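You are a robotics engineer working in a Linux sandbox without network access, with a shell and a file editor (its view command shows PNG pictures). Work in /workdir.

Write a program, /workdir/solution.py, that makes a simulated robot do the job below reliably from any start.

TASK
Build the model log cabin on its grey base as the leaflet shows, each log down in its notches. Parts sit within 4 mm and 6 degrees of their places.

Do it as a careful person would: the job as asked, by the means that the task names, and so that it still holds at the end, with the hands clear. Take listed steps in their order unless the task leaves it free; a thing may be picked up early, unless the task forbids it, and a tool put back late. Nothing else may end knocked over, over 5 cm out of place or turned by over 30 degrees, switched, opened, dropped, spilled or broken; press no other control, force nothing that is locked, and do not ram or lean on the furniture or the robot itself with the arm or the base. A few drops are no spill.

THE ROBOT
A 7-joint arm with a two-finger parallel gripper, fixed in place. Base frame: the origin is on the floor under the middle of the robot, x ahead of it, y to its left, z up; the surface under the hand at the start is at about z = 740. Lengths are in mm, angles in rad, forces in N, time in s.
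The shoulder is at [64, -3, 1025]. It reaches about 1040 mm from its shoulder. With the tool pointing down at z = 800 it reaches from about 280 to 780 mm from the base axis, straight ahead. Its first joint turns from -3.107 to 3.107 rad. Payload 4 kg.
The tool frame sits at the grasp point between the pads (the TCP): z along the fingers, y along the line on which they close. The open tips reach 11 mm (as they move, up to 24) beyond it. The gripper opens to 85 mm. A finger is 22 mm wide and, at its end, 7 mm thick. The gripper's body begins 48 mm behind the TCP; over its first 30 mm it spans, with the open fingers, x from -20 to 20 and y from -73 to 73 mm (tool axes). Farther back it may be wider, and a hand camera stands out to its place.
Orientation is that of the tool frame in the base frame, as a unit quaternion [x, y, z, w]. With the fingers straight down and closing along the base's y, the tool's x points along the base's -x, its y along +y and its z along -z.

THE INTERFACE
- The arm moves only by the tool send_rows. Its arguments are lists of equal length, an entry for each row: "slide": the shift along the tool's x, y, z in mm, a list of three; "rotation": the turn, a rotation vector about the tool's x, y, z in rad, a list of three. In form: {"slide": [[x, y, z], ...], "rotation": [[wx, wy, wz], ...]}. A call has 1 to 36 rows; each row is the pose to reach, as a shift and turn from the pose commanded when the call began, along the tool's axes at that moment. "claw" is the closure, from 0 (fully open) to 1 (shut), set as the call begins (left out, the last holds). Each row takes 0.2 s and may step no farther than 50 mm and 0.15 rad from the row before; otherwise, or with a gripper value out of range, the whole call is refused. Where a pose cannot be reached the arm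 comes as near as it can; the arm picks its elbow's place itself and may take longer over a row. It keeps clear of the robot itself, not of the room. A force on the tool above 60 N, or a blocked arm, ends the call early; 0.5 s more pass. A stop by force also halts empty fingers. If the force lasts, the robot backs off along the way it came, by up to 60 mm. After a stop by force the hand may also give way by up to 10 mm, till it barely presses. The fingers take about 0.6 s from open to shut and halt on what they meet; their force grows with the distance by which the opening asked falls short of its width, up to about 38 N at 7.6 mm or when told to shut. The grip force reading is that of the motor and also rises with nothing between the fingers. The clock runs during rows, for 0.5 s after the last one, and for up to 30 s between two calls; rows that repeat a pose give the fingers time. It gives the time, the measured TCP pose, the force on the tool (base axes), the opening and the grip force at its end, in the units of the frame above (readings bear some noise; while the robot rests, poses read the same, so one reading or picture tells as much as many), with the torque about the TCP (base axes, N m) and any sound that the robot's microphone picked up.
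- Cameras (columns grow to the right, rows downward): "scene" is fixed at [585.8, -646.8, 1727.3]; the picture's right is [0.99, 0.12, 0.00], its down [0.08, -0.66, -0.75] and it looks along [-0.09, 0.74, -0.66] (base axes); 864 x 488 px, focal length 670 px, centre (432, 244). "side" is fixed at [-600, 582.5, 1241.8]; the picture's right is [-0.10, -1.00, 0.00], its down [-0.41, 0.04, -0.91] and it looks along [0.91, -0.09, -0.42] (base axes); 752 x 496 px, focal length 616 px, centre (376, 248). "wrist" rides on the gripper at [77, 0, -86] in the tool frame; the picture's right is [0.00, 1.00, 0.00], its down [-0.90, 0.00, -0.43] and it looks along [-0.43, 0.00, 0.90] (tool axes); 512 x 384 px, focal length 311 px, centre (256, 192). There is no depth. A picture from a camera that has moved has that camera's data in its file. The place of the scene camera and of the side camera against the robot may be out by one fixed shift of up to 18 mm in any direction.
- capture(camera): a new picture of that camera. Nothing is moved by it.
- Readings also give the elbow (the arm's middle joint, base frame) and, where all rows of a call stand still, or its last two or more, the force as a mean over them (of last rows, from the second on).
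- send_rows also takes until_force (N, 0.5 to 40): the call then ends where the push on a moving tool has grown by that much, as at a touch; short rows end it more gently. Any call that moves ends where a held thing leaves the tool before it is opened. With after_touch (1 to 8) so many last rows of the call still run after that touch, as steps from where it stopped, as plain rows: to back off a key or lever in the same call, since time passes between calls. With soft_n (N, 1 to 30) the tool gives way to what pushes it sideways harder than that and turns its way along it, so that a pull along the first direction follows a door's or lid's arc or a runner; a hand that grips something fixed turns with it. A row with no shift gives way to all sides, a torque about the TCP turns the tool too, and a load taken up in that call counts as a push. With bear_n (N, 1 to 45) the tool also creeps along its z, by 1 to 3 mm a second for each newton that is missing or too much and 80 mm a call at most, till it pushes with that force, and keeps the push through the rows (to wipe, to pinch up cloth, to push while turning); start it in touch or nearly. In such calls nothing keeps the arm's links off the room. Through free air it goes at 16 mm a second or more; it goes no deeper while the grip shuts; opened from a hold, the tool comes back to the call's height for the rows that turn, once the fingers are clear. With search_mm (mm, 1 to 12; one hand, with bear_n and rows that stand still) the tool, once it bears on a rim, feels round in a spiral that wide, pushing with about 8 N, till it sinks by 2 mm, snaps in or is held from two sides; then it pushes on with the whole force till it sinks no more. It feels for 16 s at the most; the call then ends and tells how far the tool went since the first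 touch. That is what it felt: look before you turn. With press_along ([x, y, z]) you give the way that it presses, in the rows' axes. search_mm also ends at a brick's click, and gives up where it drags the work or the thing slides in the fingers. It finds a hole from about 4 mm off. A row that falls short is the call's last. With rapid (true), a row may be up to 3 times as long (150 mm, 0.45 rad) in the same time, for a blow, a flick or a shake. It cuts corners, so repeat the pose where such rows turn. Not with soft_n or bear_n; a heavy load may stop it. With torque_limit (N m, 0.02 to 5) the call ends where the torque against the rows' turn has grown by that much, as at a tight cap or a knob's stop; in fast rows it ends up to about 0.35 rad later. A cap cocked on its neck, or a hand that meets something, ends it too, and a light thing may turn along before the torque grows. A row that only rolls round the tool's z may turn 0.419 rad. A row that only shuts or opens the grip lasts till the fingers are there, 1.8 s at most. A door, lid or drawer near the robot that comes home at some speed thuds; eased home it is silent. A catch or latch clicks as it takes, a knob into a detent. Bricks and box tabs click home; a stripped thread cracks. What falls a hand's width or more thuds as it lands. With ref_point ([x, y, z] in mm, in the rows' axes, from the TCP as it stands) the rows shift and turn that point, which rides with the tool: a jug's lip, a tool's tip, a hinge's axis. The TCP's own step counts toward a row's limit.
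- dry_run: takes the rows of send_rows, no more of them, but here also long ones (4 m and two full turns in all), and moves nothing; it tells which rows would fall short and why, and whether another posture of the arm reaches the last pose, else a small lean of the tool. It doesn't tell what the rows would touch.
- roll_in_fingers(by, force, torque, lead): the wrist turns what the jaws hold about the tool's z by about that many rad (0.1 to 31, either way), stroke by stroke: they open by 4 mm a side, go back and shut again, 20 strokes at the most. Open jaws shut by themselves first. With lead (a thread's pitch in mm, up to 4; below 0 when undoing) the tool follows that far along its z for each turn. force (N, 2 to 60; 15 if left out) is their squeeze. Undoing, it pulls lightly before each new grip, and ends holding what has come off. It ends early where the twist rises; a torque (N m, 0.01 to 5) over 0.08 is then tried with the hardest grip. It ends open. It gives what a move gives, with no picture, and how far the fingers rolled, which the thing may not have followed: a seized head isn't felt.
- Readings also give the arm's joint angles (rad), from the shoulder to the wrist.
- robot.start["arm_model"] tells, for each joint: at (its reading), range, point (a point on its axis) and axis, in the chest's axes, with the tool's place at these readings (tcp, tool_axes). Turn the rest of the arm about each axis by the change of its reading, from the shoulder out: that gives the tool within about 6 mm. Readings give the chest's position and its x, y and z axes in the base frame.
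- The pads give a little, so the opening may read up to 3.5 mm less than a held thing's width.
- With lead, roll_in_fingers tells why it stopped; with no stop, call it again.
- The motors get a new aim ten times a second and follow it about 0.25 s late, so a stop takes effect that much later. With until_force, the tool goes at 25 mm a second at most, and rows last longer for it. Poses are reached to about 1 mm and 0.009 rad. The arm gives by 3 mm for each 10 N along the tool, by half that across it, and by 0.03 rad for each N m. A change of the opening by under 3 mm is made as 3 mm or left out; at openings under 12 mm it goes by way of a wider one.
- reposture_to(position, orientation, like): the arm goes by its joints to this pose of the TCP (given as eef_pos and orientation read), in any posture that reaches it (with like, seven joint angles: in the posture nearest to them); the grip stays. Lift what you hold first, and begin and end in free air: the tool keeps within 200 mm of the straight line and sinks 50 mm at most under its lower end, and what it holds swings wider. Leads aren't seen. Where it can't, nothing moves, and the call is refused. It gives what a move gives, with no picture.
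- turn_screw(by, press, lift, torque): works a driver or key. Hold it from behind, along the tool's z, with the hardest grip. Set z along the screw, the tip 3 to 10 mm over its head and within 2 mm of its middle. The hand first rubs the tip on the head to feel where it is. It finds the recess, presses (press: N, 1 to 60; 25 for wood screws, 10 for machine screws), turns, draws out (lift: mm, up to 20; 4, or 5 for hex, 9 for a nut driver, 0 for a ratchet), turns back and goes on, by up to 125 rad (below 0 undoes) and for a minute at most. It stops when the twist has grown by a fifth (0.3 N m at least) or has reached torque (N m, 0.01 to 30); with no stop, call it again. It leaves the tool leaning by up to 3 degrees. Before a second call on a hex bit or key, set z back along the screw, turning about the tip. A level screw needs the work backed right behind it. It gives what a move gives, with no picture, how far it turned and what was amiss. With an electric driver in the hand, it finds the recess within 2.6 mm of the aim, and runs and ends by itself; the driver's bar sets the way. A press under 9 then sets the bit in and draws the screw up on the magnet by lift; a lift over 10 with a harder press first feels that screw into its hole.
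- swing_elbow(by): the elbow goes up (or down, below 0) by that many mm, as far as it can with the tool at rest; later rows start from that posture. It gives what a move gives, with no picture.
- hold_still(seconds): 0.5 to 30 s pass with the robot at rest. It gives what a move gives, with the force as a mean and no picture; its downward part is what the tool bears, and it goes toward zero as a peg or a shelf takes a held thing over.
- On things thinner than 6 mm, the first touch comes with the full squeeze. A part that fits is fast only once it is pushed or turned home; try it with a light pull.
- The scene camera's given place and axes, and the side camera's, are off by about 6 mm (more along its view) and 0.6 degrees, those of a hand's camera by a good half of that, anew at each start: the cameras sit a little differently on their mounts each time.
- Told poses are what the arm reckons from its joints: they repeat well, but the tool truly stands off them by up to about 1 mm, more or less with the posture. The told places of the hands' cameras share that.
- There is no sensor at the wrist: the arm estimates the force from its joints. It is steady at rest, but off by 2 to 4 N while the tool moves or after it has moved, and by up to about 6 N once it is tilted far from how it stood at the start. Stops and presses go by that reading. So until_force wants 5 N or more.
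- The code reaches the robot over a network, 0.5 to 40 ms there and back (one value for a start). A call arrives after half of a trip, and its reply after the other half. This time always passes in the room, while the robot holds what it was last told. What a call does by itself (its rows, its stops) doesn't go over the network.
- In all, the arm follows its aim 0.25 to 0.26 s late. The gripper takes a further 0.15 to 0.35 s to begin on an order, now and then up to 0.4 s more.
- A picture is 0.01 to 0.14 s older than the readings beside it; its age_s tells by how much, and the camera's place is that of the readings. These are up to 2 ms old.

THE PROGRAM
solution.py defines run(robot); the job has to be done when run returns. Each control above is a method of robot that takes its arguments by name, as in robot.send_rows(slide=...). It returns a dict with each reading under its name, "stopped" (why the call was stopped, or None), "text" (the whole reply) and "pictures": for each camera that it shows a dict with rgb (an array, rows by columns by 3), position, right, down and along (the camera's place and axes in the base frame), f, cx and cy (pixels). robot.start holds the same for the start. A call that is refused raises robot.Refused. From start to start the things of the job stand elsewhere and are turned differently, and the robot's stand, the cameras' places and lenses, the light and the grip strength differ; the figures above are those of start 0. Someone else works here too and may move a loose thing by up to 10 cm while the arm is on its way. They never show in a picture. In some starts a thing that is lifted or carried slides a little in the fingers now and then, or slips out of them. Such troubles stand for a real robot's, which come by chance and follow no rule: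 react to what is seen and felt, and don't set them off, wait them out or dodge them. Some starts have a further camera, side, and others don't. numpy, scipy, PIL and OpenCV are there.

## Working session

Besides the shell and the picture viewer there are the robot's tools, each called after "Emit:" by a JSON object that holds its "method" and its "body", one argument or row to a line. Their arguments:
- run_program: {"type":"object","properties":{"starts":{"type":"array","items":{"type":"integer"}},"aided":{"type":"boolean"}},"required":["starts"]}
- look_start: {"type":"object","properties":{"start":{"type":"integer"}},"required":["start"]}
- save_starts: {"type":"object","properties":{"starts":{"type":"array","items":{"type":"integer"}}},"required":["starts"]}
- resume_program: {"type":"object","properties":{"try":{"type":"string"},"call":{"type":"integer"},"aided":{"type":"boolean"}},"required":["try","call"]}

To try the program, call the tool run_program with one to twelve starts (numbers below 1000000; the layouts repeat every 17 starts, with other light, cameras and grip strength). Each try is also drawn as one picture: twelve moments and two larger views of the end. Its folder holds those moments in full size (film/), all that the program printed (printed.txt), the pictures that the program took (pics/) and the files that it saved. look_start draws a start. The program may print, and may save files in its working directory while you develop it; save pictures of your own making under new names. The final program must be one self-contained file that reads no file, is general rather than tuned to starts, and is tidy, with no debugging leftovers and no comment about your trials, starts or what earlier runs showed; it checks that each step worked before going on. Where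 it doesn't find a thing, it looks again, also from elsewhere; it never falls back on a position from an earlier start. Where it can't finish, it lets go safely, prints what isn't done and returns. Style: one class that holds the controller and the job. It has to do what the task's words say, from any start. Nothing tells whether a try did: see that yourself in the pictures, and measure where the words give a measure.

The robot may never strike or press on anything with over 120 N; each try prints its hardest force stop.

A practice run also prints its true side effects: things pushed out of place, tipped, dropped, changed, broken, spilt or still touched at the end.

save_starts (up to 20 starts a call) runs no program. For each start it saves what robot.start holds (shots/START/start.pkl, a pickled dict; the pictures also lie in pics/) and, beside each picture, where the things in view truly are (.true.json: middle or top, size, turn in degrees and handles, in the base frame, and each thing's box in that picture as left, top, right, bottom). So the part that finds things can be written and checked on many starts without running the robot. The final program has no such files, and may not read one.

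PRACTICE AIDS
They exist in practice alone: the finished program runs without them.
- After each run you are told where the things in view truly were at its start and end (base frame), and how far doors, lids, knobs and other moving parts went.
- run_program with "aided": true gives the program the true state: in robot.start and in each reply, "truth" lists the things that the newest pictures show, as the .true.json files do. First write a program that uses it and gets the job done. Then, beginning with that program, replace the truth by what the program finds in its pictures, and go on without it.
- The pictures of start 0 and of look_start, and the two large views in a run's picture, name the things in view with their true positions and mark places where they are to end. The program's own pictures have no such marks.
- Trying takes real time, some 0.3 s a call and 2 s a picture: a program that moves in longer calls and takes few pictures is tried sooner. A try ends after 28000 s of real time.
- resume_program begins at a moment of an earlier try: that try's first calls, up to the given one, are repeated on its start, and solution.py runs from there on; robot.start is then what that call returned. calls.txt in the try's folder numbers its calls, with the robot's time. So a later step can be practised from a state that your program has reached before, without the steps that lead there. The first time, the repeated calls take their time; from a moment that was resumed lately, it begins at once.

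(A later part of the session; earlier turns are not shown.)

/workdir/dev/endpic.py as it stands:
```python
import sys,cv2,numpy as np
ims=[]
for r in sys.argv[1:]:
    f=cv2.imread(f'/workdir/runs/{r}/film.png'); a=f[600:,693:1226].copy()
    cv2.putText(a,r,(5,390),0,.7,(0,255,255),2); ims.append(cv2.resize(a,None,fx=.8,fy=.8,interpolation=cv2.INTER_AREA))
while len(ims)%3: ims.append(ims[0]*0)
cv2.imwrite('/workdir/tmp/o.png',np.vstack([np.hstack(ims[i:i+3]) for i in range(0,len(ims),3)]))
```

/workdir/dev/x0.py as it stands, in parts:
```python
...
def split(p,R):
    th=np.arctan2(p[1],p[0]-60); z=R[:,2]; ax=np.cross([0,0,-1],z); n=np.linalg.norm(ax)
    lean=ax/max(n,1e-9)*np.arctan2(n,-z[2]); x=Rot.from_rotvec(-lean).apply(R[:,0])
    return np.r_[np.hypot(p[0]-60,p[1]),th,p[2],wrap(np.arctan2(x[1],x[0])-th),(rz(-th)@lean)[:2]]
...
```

```bash
cd /workdir; ls runs/032_start204 runs/032_start204/film; ls runs/032_start204/pics | tail -4; for r in runs/032_*; do echo "$r: $(grep -c 'left the' $r/calls.txt) slips; $(grep -v -E 'capture$|send_rows$|swing_elbow$' $r/calls.txt | cut -c1-90 | tr '\n' ';')"; done; cd dev; python endpic.py 032_start204 032_start222 032_start240 032_start258 032_start276 032_start294
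```

```text
runs/032_start204:
calls.txt
film
film.png
pics
printed.txt
solution.py

runs/032_start204/film:
00_0s.png
01_17s.png
02_61s.png
03_119s.png
04_154s.png
05_207s.png
06_279s.png
07_349s.png
08_438s.png
09_549s.png
10_720s.png
11_884s.png
531_wrist.json
531_wrist.png
534_wrist.json
534_wrist.png
runs/032_start204: 0 slips; 386 695.2 s reposture_to;
runs/032_start222: 0 slips; 
runs/032_start240: 0 slips; 358 620.5 s reposture_to;
runs/032_start258: 0 slips; 
runs/032_start276: 0 slips; 
runs/032_start294: 0 slips; 
```

View /workdir/tmp/o.png

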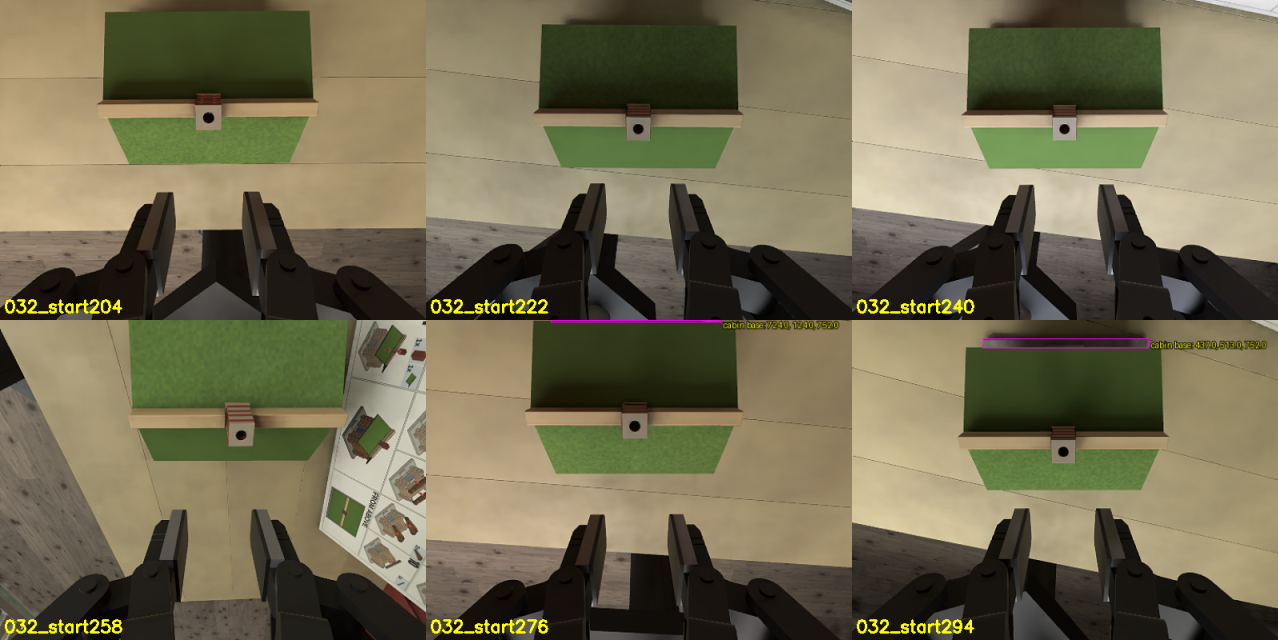

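```bash
cd /workdir && cat runs/032_start204/pics/531_wrist.json; echo; sed -n 220,224p runs/031_start140/calls.txt; ls runs/032_start204/pics | grep png | sed -n '1,6p;100,106p' | tr '\n' ' '; tail -3 runs/032_start204/calls.txt; grep -c capture runs/032_start204/calls.txt; ls runs/032_start204/pics/*.png | wc -l
```

```text
{"position": [505.8, 577.7, 1022.6], "right": [0.7088, -0.7054, 0.007], "down": [-0.6412, -0.6401, 0.4234], "along": [-0.2942, -0.3046, -0.906], "f": 310.6, "cx": 256.0, "cy": 192.0, "age_s": 0.026}
220 377.4 s send_rows
221 377.4 s capture
222 385.1 s send_rows
223 386.6 s send_rows
224 388.1 s swing_elbow
000_scene.png 000_side.png 000_wrist.png 001_scene.png 005_wrist.png 007_wrist.png 259_wrist.png 262_wrist.png 264_wrist.png 268_wrist.png 270_wrist.png 272_wrist.png 274_wrist.png 488 881.9 s send_rows
489 881.9 s capture
490 884.0 s send_rows
200
203
```

```bash
cd /workdir/dev && cat > events.py <<'EOF'
import sys,glob,json,cv2,numpy as np
# pictures round each search (fingers wide open) in a run that has no log
rows=[]
for r in sys.argv[1:]:
    F=sorted(glob.glob(f'/workdir/runs/{r}/pics/*_wrist.png')); I=[cv2.imread(f) for f in F]
    G=np.array([cv2.GaussianBlur(i.mean(2),(0,0),1) for i in I]); ref=np.median(G[1:16],0); dark=np.percentile(G[1:16],90,axis=0)<60
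    edge=np.abs(cv2.Sobel(ref,-1,1,0)); edge[:200]=0; edge=edge*(cv2.dilate(dark.astype(np.uint8),np.ones((5,5)))>0)
    m=edge>np.percentile(edge[edge>0],90); sx=np.sign(cv2.Sobel(ref,-1,1,0))[m]
    wide=np.array([np.mean(cv2.Sobel(g,-1,1,0)[m]*sx>15) for g in G])>0.55
    first=np.flatnonzero(~wide[5:])[0]+5; ev=[i for i in range(first,len(F)) if wide[i] and not wide[i-1]]
    print(r,[(F[i].split('/')[-1][:3],int(np.argmin(np.r_[wide[i:],0]))) for i in ev])
    for i in ev:
        row=[]
        for j in (i-3,i-2,i-1,i,min(i+2,len(F)-1)):
            a=cv2.resize(I[j],None,fx=.55,fy=.55,interpolation=cv2.INTER_AREA); cv2.putText(a,r[9:]+' '+F[j].split('/')[-1][:3],(4,16),0,.5,(0,255,255),2); row.append(a)
        rows.append(np.hstack(row))
for k in range(0,len(rows),6): cv2.imwrite(f'/workdir/tmp/e{k//6}.png',np.vstack(rows[k:k+6]))
print(len(rows))
EOF
python events.py 032_start204 032_start222 032_start240 032_start258 032_start276 032_start294
```

```text
032_start204 [('335', 4), ('374', 8), ('444', 4), ('492', 4)]
032_start222 [('069', 8), ('107', 4), ('228', 8), ('264', 4), ('464', 4), ('504', 4)]
032_start240 [('366', 4), ('409', 8)]
032_start258 [('099', 4), ('338', 4)]
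032_start276 [('312', 4)]
032_start294 []
15
```

View /workdir/tmp/e0.png

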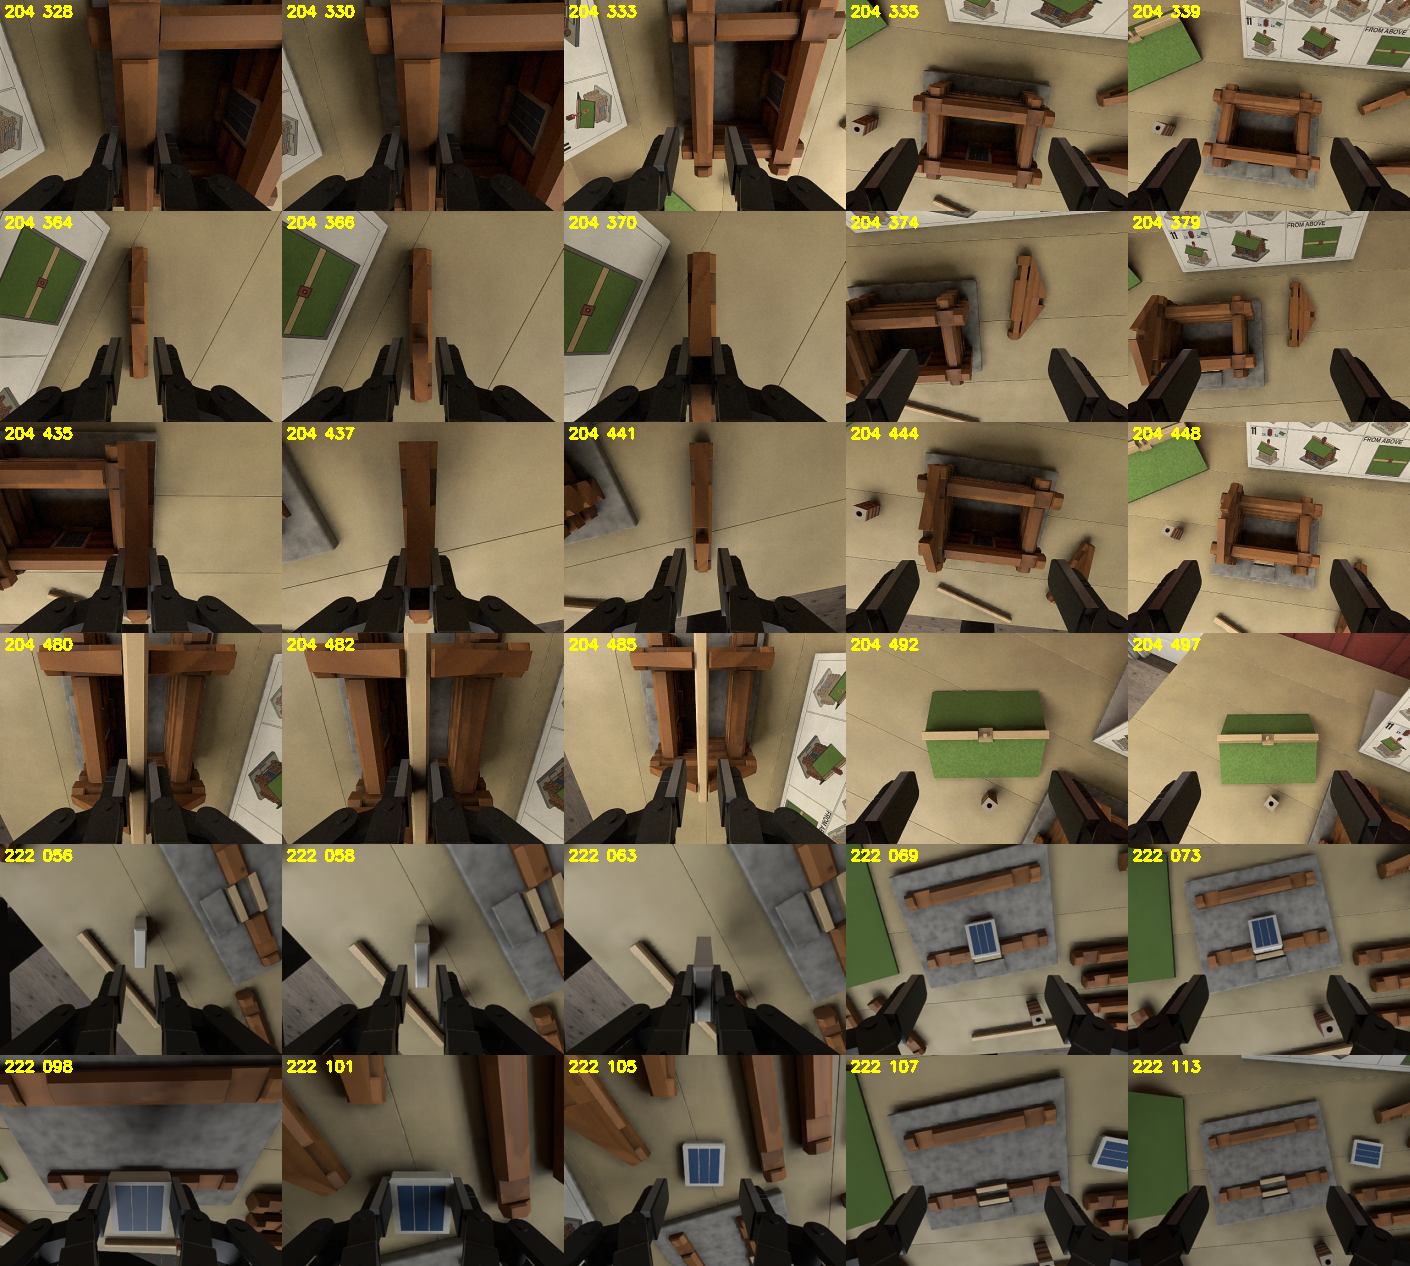

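View /workdir/tmp/e1.png

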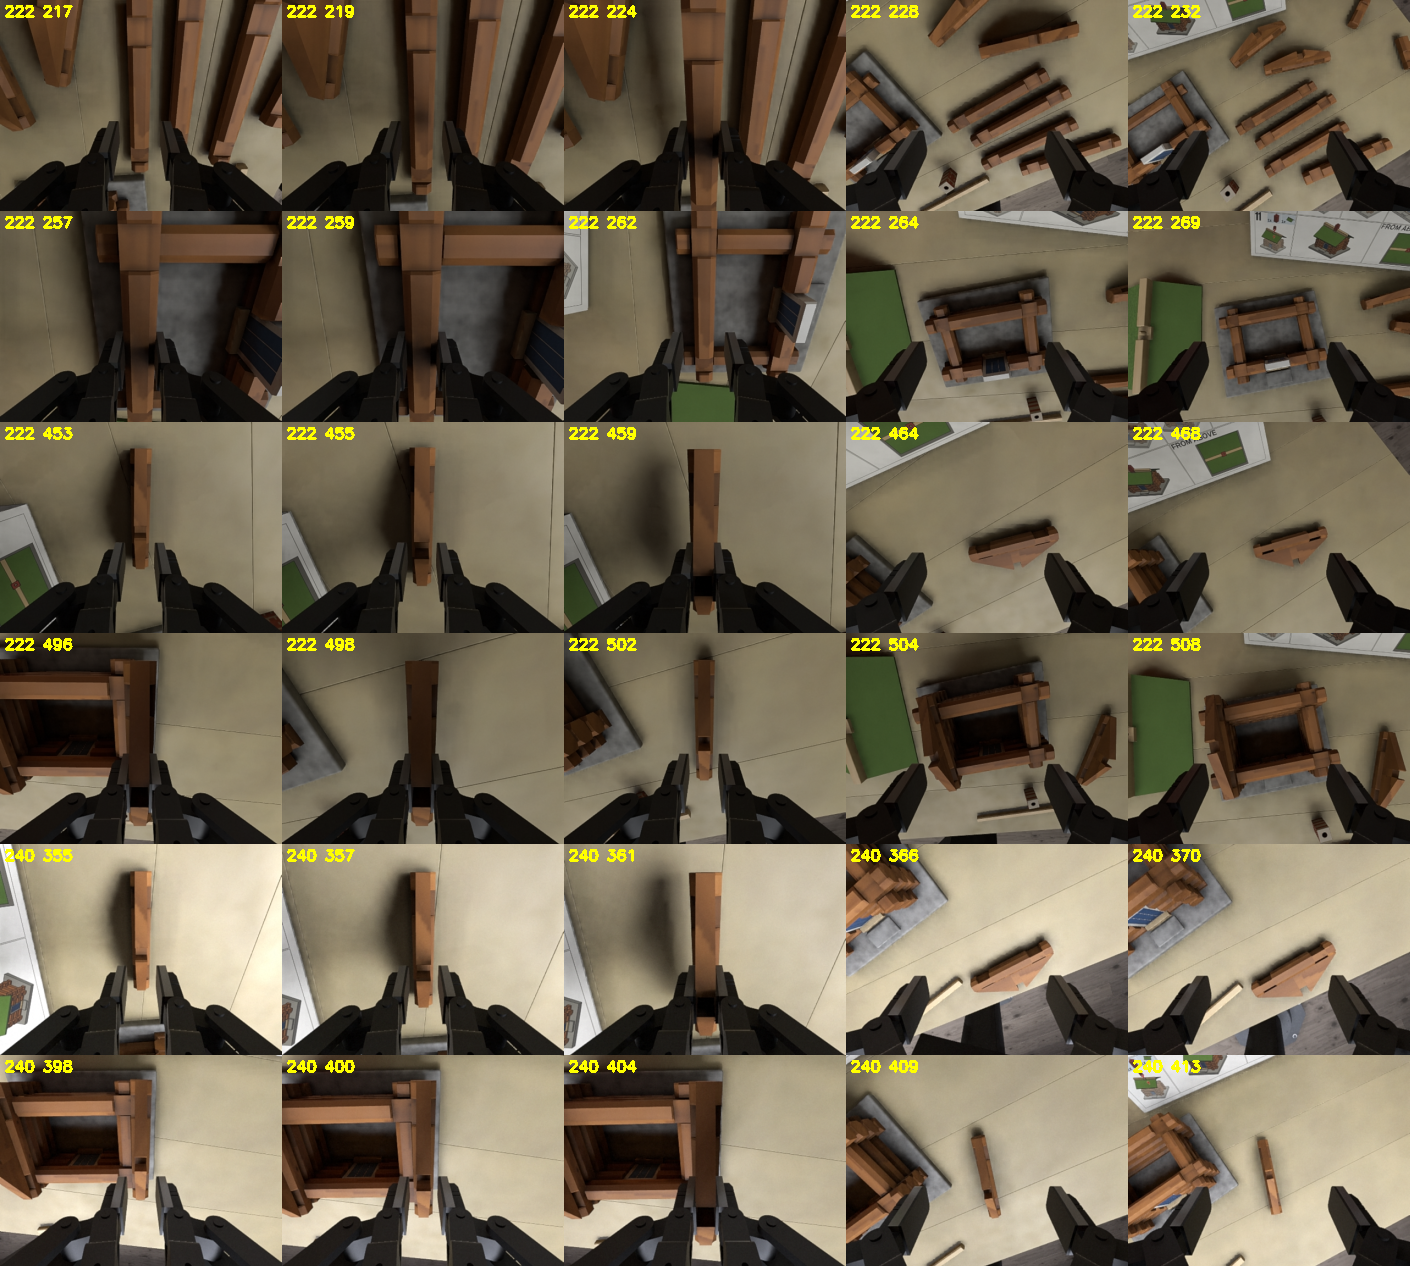

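View /workdir/tmp/e2.png

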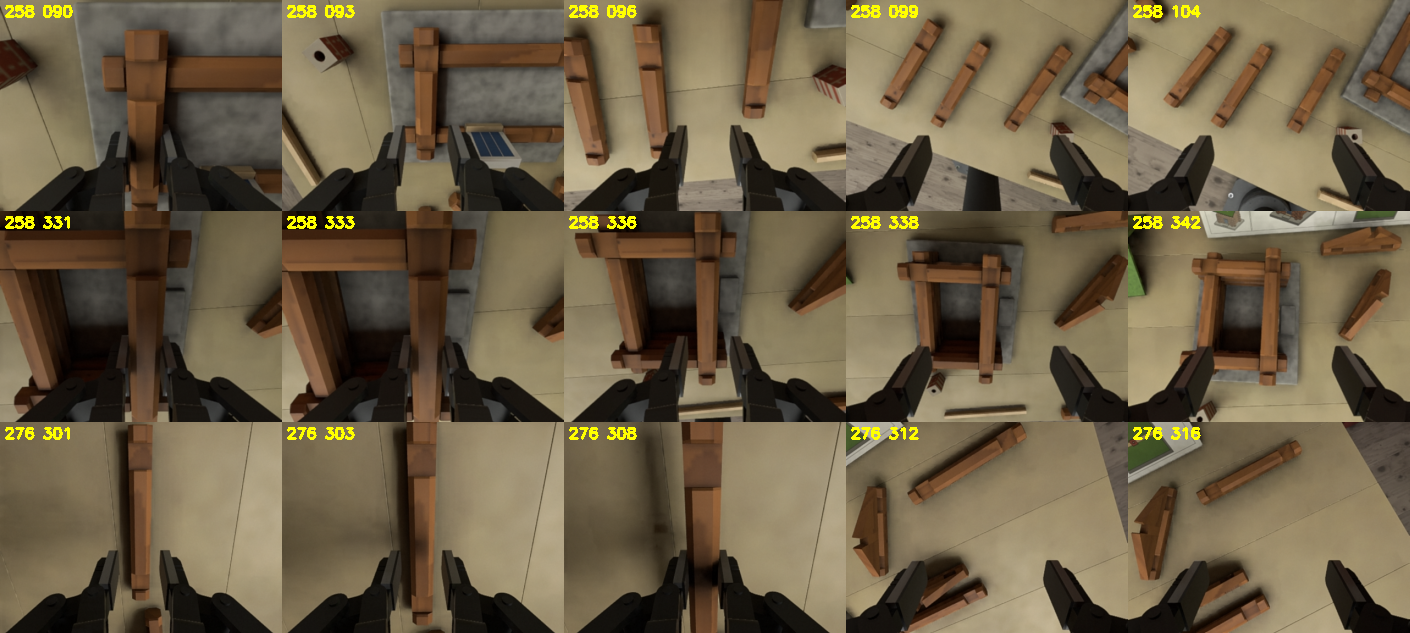

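```bash
cd /workdir && md5sum solution.py tmp/final_v1.py && ls && ls runs 2>/dev/null | tail -5; free -m
```

```text
80d190f25dd8e21d859a671094143a26  solution.py
80d190f25dd8e21d859a671094143a26  tmp/final_v1.py
__pycache__
build.sh
dev
pics
res.sh
runs
shots
solution.py
src
start0
tmp
032_start222
032_start240
032_start258
032_start276
032_start294
               total        used        free      shared  buff/cache   available
Mem:            3984         380        3179          13         680        3604
Swap:              0           0           0
```

Emit:
{"method": "run_program", "body": {
  "starts": [312,330,348,366,384,402]
}}

```text
start 312: the program ran to its end; ended at 637 s after 388 calls; force stops 0; side effects: none; picture: runs/033_start312/film.png
truly, at the start (base frame, mm): cabin base middle [482.0, 495.0, 752.0], turned 134.0 degrees; cabin door middle [337.0, 282.0, 767.0], turned -40.0 degrees; cross log middle [333.0, 379.0, 751.0], turned 36.0 degrees; cross log middle [260.0, 449.0, 751.0], turned 14.0 degrees; long log middle [497.0, 72.0, 751.0], turned -49.0 degrees; short log middle [686.0, -9.0, 751.0], turned 28.0 degrees; short log middle [860.0, 121.0, 751.0], turned -167.0 degrees; cross log middle [158.0, 482.0, 751.0], turned 59.0 degrees; cross log middle [166.0, 570.0, 751.0], turned 47.0 degrees; long log middle [559.0, 149.0, 751.0], turned -37.0 degrees; short log middle [776.0, 192.0, 751.0], turned 33.0 degrees; short log middle [498.0, 293.0, 751.0], turned -129.0 degrees; cross log middle [110.0, 603.0, 751.0], turned 38.0 degrees; cross log middle [64.0, 713.0, 751.0], turned 51.0 degrees; long log middle [744.0, 372.0, 751.0], turned 138.0 degrees; long log middle [621.0, 183.0, 751.0], turned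 -45.0 degrees
truly, at the end (base frame, mm): cabin base middle [482.0, 495.0, 752.0], turned 134.0 degrees; cabin door middle [513.0, 524.0, 781.0], turned 134.0 degrees; cross log middle [527.0, 441.0, 765.0], turned 44.0 degrees; cross log middle [430.0, 541.0, 765.0], turned 44.0 degrees; long log middle [514.0, 524.0, 820.0], turned 134.0 degrees; short log middle [472.0, 567.0, 798.0], turned 134.0 degrees; short log middle [554.0, 481.0, 798.0], turned -46.0 degrees; cross log middle [527.0, 440.0, 787.0], turned 44.0 degrees; cross log middle [430.0, 541.0, 787.0], turned 44.0 degrees; long log middle [444.0, 457.0, 798.0], turned 134.0 degrees; short log middle [472.0, 567.0, 776.0], turned 134.0 degrees; short log middle [554.0, 482.0, 776.0], turned -46.0 degrees; cross log middle [527.0, 440.0, 809.0], turned 44.0 degrees; cross log middle [430.0, 541.0, 809.0], turned 44.0 degrees; long log middle [444.0, 457.0, 820.0], turned 134.0 degrees; long log middle [444.0, 458.0, 776.0], turned 134.0 degrees
The cabin is built.

start 330: the program ran to its end; ended at 640 s after 394 calls; force stops 0; side effects: none; picture: runs/033_start330/film.png
truly, at the start (base frame, mm): cabin base middle [570.0, 422.0, 752.0], turned -46.0 degrees; cabin door middle [443.0, 273.0, 767.0], turned -40.0 degrees; cross log middle [375.0, 467.0, 751.0], turned 43.0 degrees; cross log middle [316.0, 483.0, 751.0], turned 41.0 degrees; long log middle [614.0, 51.0, 751.0], turned -46.0 degrees; short log middle [725.0, -61.0, 751.0], turned 153.0 degrees; short log middle [842.0, -51.0, 751.0], turned 7.0 degrees; cross log middle [280.0, 522.0, 751.0], turned 50.0 degrees; cross log middle [305.0, 616.0, 751.0], turned 41.0 degrees; long log middle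 [636.0, 107.0, 751.0], turned -45.0 degrees; short log middle [842.0, 75.0, 751.0], turned 154.0 degrees; short log middle [794.0, 30.0, 751.0], turned 158.0 degrees; cross log middle [168.0, 620.0, 751.0], turned 26.0 degrees; cross log middle [92.0, 690.0, 751.0], turned 62.0 degrees; long log middle [650.0, 163.0, 751.0], turned -50.0 degrees; long log middle [718.0, 191.0, 751.0], turned -48.0 degrees
truly, at the end (base frame, mm): cabin base middle [570.0, 422.0, 752.0], turned -46.0 degrees; cabin door middle [540.0, 393.0, 781.0], turned -46.0 degrees; cross log middle [526.0, 477.0, 765.0], turned 44.0 degrees; cross log middle [623.0, 376.0, 765.0], turned 44.0 degrees; long log middle [609.0, 460.0, 820.0], turned -47.0 degrees; short log middle [499.0, 436.0, 776.0], turned 134.0 degrees; short log middle [581.0, 350.0, 798.0], turned -46.0 degrees; cross log middle [526.0, 477.0, 787.0], turned 44.0 degrees; cross log middle [623.0, 376.0, 787.0], turned 44.0 degrees; long log middle [540.0, 394.0, 820.0], turned -46.0 degrees; short log middle [581.0, 351.0, 776.0], turned -47.0 degrees; short log middle [499.0, 436.0, 798.0], turned 134.0 degrees; cross log middle [527.0, 478.0, 809.0], turned 44.0 degrees; cross log middle [623.0, 376.0, 809.0], turned 44.0 degrees; long log middle [610.0, 460.0, 798.0], turned -46.0 degrees; long log middle [609.0, 460.0, 776.0], turned -46.0 degrees
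The cabin is built.

start 348: the program ran to its end; ended at 752 s after 494 calls; force stops 0; side effects: none; picture: runs/033_start348/film.png
truly, at the start (base frame, mm): cabin base middle [562.0, 102.0, 752.0], turned -97.0 degrees; cabin door middle [426.0, -9.0, 767.0], turned -100.0 degrees; cross log middle [389.0, 210.0, 751.0], turned -63.0 degrees; cross log middle [438.0, 333.0, 751.0], turned 0.0 degrees; long log middle [380.0, -111.0, 751.0], turned -90.0 degrees; short log middle [375.0, -355.0, 751.0], turned -23.0 degrees; short log middle [566.0, -316.0, 751.0], turned 115.0 degrees; cross log middle [416.0, 382.0, 751.0], turned 3.0 degrees; cross log middle [410.0, 474.0, 751.0], turned -28.0 degrees; long log middle [422.0, -150.0, 751.0], turned -90.0 degrees; short log middle [468.0, -232.0, 751.0], turned -82.0 degrees; short log middle [726.0, 5.0, 751.0], turned -104.0 degrees; cross log middle [613.0, 528.0, 751.0], turned -34.0 degrees; cross log middle [483.0, 609.0, 751.0], turned 78.0 degrees; long log middle [577.0, -140.0, 751.0], turned -93.0 degrees; long log middle [524.0, -149.0, 751.0], turned -96.0 degrees
truly, at the end (base frame, mm): cabin base middle [562.0, 102.0, 752.0], turned -97.0 degrees; cabin door middle [520.0, 108.0, 781.0], turned -96.0 degrees; cross log middle [577.0, 172.0, 765.0], turned 173.0 degrees; cross log middle [561.0, 32.0, 765.0], turned -7.0 degrees; long log middle [519.0, 108.0, 820.0], turned 83.0 degrees; short log middle [513.0, 48.0, 798.0], turned -97.0 degrees; short log middle [527.0, 167.0, 798.0], turned 83.0 degrees; cross log middle [576.0, 172.0, 787.0], turned -7.0 degrees; cross log middle [560.0, 33.0, 787.0], turned -7.0 degrees; long log middle [614.0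, 96.0, 820.0], turned 83.0 degrees; short log middle [514.0, 49.0, 776.0], turned -97.0 degrees; short log middle [528.0, 167.0, 776.0], turned 84.0 degrees; cross log middle [558.0, 32.0, 809.0], turned -7.0 degrees; cross log middle [575.0, 172.0, 809.0], turned -7.0 degrees; long log middle [616.0, 97.0, 776.0], turned 83.0 degrees; long log middle [615.0, 96.0, 798.0], turned 83.0 degrees
The cabin is built.

start 366: the program ran to its end; ended at 768 s after 455 calls; force stops 0; side effects: none; picture: runs/033_start366/film.png
truly, at the start (base frame, mm): cabin base middle [514.0, 468.0, 752.0], turned -47.0 degrees; cabin door middle [356.0, 328.0, 767.0], turned -40.0 degrees; cross log middle [297.0, 476.0, 751.0], turned 48.0 degrees; cross log middle [222.0, 489.0, 751.0], turned 52.0 degrees; long log middle [511.0, 152.0, 751.0], turned -46.0 degrees; short log middle [653.0, -11.0, 751.0], turned -120.0 degrees; short log middle [769.0, -41.0, 751.0], turned 56.0 degrees; cross log middle [47.0, 738.0, 751.0], turned -147.0 degrees; cross log middle [234.0, 634.0, 751.0], turned 47.0 degrees; long log middle [565.0, 167.0, 751.0], turned -39.0 degrees; short log middle [807.0, 33.0, 751.0], turned -40.0 degrees; short log middle [882.0, 134.0, 751.0], turned 28.0 degrees; cross log middle [192.0, 665.0, 751.0], turned 46.0 degrees; cross log middle [118.0, 658.0, 751.0], turned 45.0 degrees; long log middle [603.0, 209.0, 751.0], turned -44.0 degrees; long log middle [647.0, 229.0, 751.0], turned -46.0 degrees
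truly, at the end (base frame, mm): cabin base middle [514.0, 468.0, 752.0], turned -47.0 degrees; cabin door middle [484.0, 440.0, 781.0], turned 133.0 degrees; cross log middle [471.0, 523.0, 765.0], turned 43.0 degrees; cross log middle [566.0, 421.0, 765.0], turned 43.0 degrees; long log middle [553.0, 504.0, 798.0], turned 133.0 degrees; short log middle [443.0, 483.0, 776.0], turned 133.0 degrees; short log middle [524.0, 395.0, 798.0], turned -47.0 degrees; cross log middle [566.0, 420.0, 809.0], turned -137.0 degrees; cross log middle [471.0, 523.0, 787.0], turned 43.0 degrees; long log middle [554.0, 505.0, 776.0], turned -47.0 degrees; short log middle [443.0, 483.0, 798.0], turned 133.0 degrees; short log middle [524.0, 396.0, 776.0], turned -47.0 degrees; cross log middle [566.0, 421.0, 787.0], turned 43.0 degrees; cross log middle [471.0, 523.0, 809.0], turned 43.0 degrees; long log middle [483.0, 439.0, 820.0], turned 133.0 degrees; long log middle [553.0, 504.0, 820.0], turned 133.0 degrees
The cabin is built.

start 384: the program ran to its end; ended at 623 s after 384 calls; force stops 0; side effects: none; picture: runs/033_start384/film.png
truly, at the start (base frame, mm): cabin base middle [388.0, 442.0, 752.0], turned 46.0 degrees; cabin door middle [349.0, 248.0, 767.0], turned -48.0 degrees; cross log middle [172.0, 434.0, 751.0], turned 46.0 degrees; cross log middle [113.0, 464.0, 751.0], turned 42.0 degrees; long log middle [398.0, 109.0, 751.0], turned 127.0 degrees; short log middle [721.0, 32.0, 751.0], turned -130.0 degrees; short log middle [556.0, -23.0, 751.0], turned -55.0 degrees; cross log middle [203.0, 555.0, 751.0], turned -44.0 degrees; cross log middle [78.0, 490.0, 751.0], turned 44.0 degrees; long log middle [472.0, 135.0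, 751.0], turned -47.0 degrees; short log middle [625.0, 71.0, 751.0], turned -122.0 degrees; short log middle [797.0, 230.0, 751.0], turned -70.0 degrees; cross log middle [42.0, 569.0, 751.0], turned 59.0 degrees; cross log middle [-41.0, 671.0, 751.0], turned 64.0 degrees; long log middle [480.0, 207.0, 751.0], turned -41.0 degrees; long log middle [547.0, 218.0, 751.0], turned -40.0 degrees
truly, at the end (base frame, mm): cabin base middle [388.0, 442.0, 752.0], turned 46.0 degrees; cabin door middle [418.0, 413.0, 781.0], turned -133.0 degrees; cross log middle [335.0, 395.0, 765.0], turned 137.0 degrees; cross log middle [335.0, 395.0, 809.0], turned 136.0 degrees; long log middle [349.0, 479.0, 820.0], turned -133.0 degrees; short log middle [377.0, 369.0, 798.0], turned -133.0 degrees; short log middle [459.0, 456.0, 776.0], turned 47.0 degrees; cross log middle [431.0, 497.0, 765.0], turned -43.0 degrees; cross log middle [431.0, 497.0, 809.0], turned 136.0 degrees; long log middle [418.0, 413.0, 820.0], turned 46.0 degrees; short log middle [378.0, 370.0, 776.0], turned -133.0 degrees; short log middle [459.0, 456.0, 798.0], turned 46.0 degrees; cross log middle [335.0, 395.0, 787.0], turned 137.0 degrees; cross log middle [431.0, 496.0, 787.0], turned 137.0 degrees; long log middle [348.0, 478.0, 776.0], turned 47.0 degrees; long log middle [348.0, 479.0, 798.0], turned 47.0 degrees
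The cabin is built.

start 402: the program ran to its end; ended at 644 s after 391 calls; force stops 0; side effects: none; picture: runs/033_start402/film.png
truly, at the start (base frame, mm): cabin base middle [636.0, 86.0, 752.0], turned -83.0 degrees; cabin door middle [484.0, -55.0, 767.0], turned -101.0 degrees; cross log middle [549.0, 267.0, 751.0], turned 0.0 degrees; cross log middle [494.0, 332.0, 751.0], turned 3.0 degrees; long log middle [376.0, -193.0, 751.0], turned 88.0 degrees; short log middle [541.0, -339.0, 751.0], turned 75.0 degrees; short log middle [802.0, -207.0, 751.0], turned 50.0 degrees; cross log middle [493.0, 395.0, 751.0], turned 0.0 degrees; cross log middle [474.0, 442.0, 751.0], turned -6.0 degrees; long log middle [467.0, -204.0, 751.0], turned -83.0 degrees; short log middle [641.0, -387.0, 751.0], turned 110.0 degrees; short log middle [413.0, -394.0, 751.0], turned 104.0 degrees; cross log middle [465.0, 645.0, 751.0], turned 28.0 degrees; cross log middle [486.0, 530.0, 751.0], turned 25.0 degrees; long log middle [526.0, -150.0, 751.0], turned -90.0 degrees; long log middle [588.0, -183.0, 751.0], turned -93.0 degrees
truly, at the end (base frame, mm): cabin base middle [636.0, 86.0, 752.0], turned -83.0 degrees; cabin door middle [595.0, 82.0, 781.0], turned -83.0 degrees; cross log middle [634.0, 156.0, 765.0], turned 6.0 degrees; cross log middle [650.0, 17.0, 765.0], turned 6.0 degrees; long log middle [690.0, 91.0, 820.0], turned -83.0 degrees; short log middle [588.0, 140.0, 776.0], turned 97.0 degrees; short log middle [601.0, 22.0, 798.0], turned -84.0 degrees; cross log middle [635.0, 155.0, 787.0], turned 6.0 degrees; cross log middle [650.0, 17.0, 787.0], turned 6.0 degrees; long log middle [595.0, 80.0, 820.0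], turned 96.0 degrees; short log middle [588.0, 140.0, 798.0], turned 97.0 degrees; short log middle [601.0, 22.0, 776.0], turned -84.0 degrees; cross log middle [650.0, 16.0, 809.0], turned 6.0 degrees; cross log middle [634.0, 155.0, 809.0], turned 7.0 degrees; long log middle [690.0, 91.0, 776.0], turned 97.0 degrees; long log middle [690.0, 92.0, 798.0], turned 97.0 degrees
The cabin is built.
```

```bash
cd /workdir/dev && cat endpic.py && cat events.py && python endpic.py 033_start312 033_start330 033_start348 033_start366 033_start384 033_start402; ls ../runs/033_start312; for s in 312 330 348 366 384 402; do echo $s; cat ../runs/033_start$s/printed.txt; done
```

```text
import sys,cv2,numpy as np
ims=[]
for r in sys.argv[1:]:
    f=cv2.imread(f'/workdir/runs/{r}/film.png'); a=f[600:,693:1226].copy()
    cv2.putText(a,r,(5,390),0,.7,(0,255,255),2); ims.append(cv2.resize(a,None,fx=.8,fy=.8,interpolation=cv2.INTER_AREA))
while len(ims)%3: ims.append(ims[0]*0)
cv2.imwrite('/workdir/tmp/o.png',np.vstack([np.hstack(ims[i:i+3]) for i in range(0,len(ims),3)]))
import sys,glob,json,cv2,numpy as np
# pictures round each search (fingers wide open) in a run that has no log
rows=[]
for r in sys.argv[1:]:
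    F=sorted(glob.glob(f'/workdir/runs/{r}/pics/*_wrist.png')); I=[cv2.imread(f) for f in F]
    G=np.array([cv2.GaussianBlur(i.mean(2),(0,0),1) for i in I]); ref=np.median(G[1:16],0); dark=np.percentile(G[1:16],90,axis=0)<60
    edge=np.abs(cv2.Sobel(ref,-1,1,0)); edge[:200]=0; edge=edge*(cv2.dilate(dark.astype(np.uint8),np.ones((5,5)))>0)
    m=edge>np.percentile(edge[edge>0],90); sx=np.sign(cv2.Sobel(ref,-1,1,0))[m]
    wide=np.array([np.mean(cv2.Sobel(g,-1,1,0)[m]*sx>15) for g in G])>0.55
    first=np.flatnonzero(~wide[5:])[0]+5; ev=[i for i in range(first,len(F)) if wide[i] and not wide[i-1]]
    print(r,[(F[i].split('/')[-1][:3],int(np.argmin(np.r_[wide[i:],0]))) for i in ev])
    for i in ev:
        row=[]
        for j in (i-3,i-2,i-1,i,min(i+2,len(F)-1)):
            a=cv2.resize(I[j],None,fx=.55,fy=.55,interpolation=cv2.INTER_AREA); cv2.putText(a,r[9:]+' '+F[j].split('/')[-1][:3],(4,16),0,.5,(0,255,255),2); row.append(a)
        rows.append(np.hstack(row))
for k in range(0,len(rows),6): cv2.imwrite(f'/workdir/tmp/e{k//6}.png',np.vstack(rows[k:k+6]))
print(len(rows))
calls.txt
film
film.png
pics
printed.txt
solution.py
312
The cabin is built.
330
The cabin is built.
348
The cabin is built.
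366
The cabin is built.
384
The cabin is built.
402
The cabin is built.
```

View /workdir/tmp/o.png

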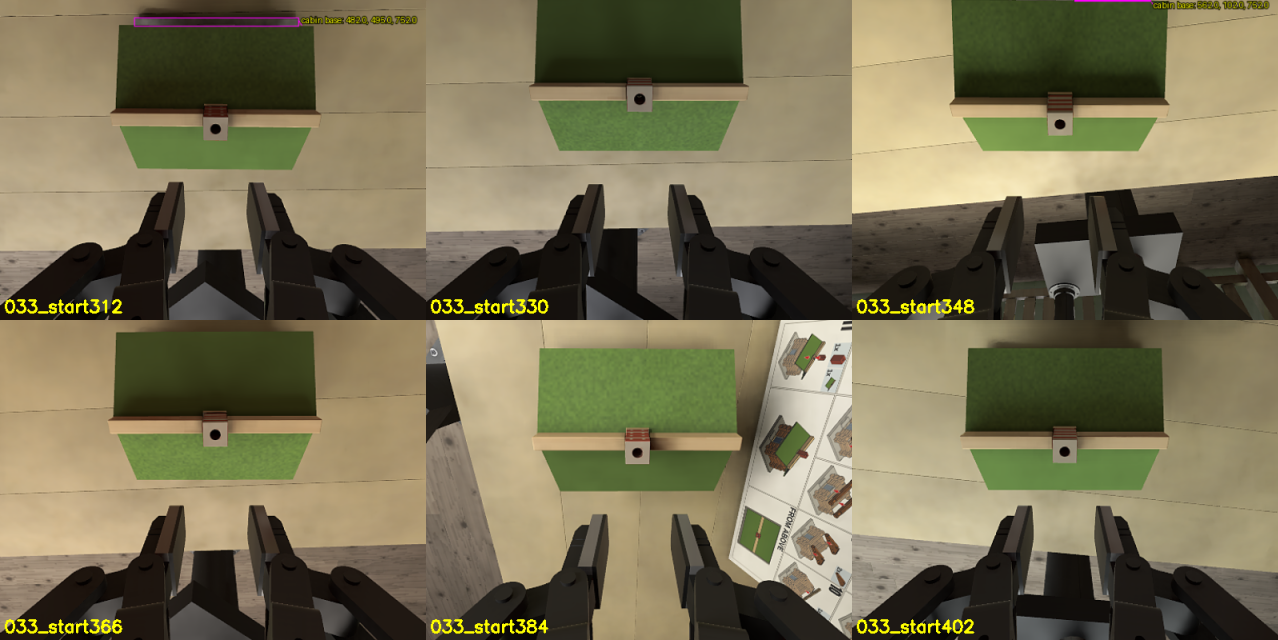

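```bash
cd /workdir/dev && rm -f ../tmp/e?.png; python events.py 033_start312 033_start330 033_start348 033_start366 033_start384 033_start402
```

```text
033_start312 []
033_start330 [('259', 4)]
033_start348 [('470', 4)]
033_start366 [('169', 4), ('358', 4), ('399', 4)]
033_start384 []
033_start402 []
5
```

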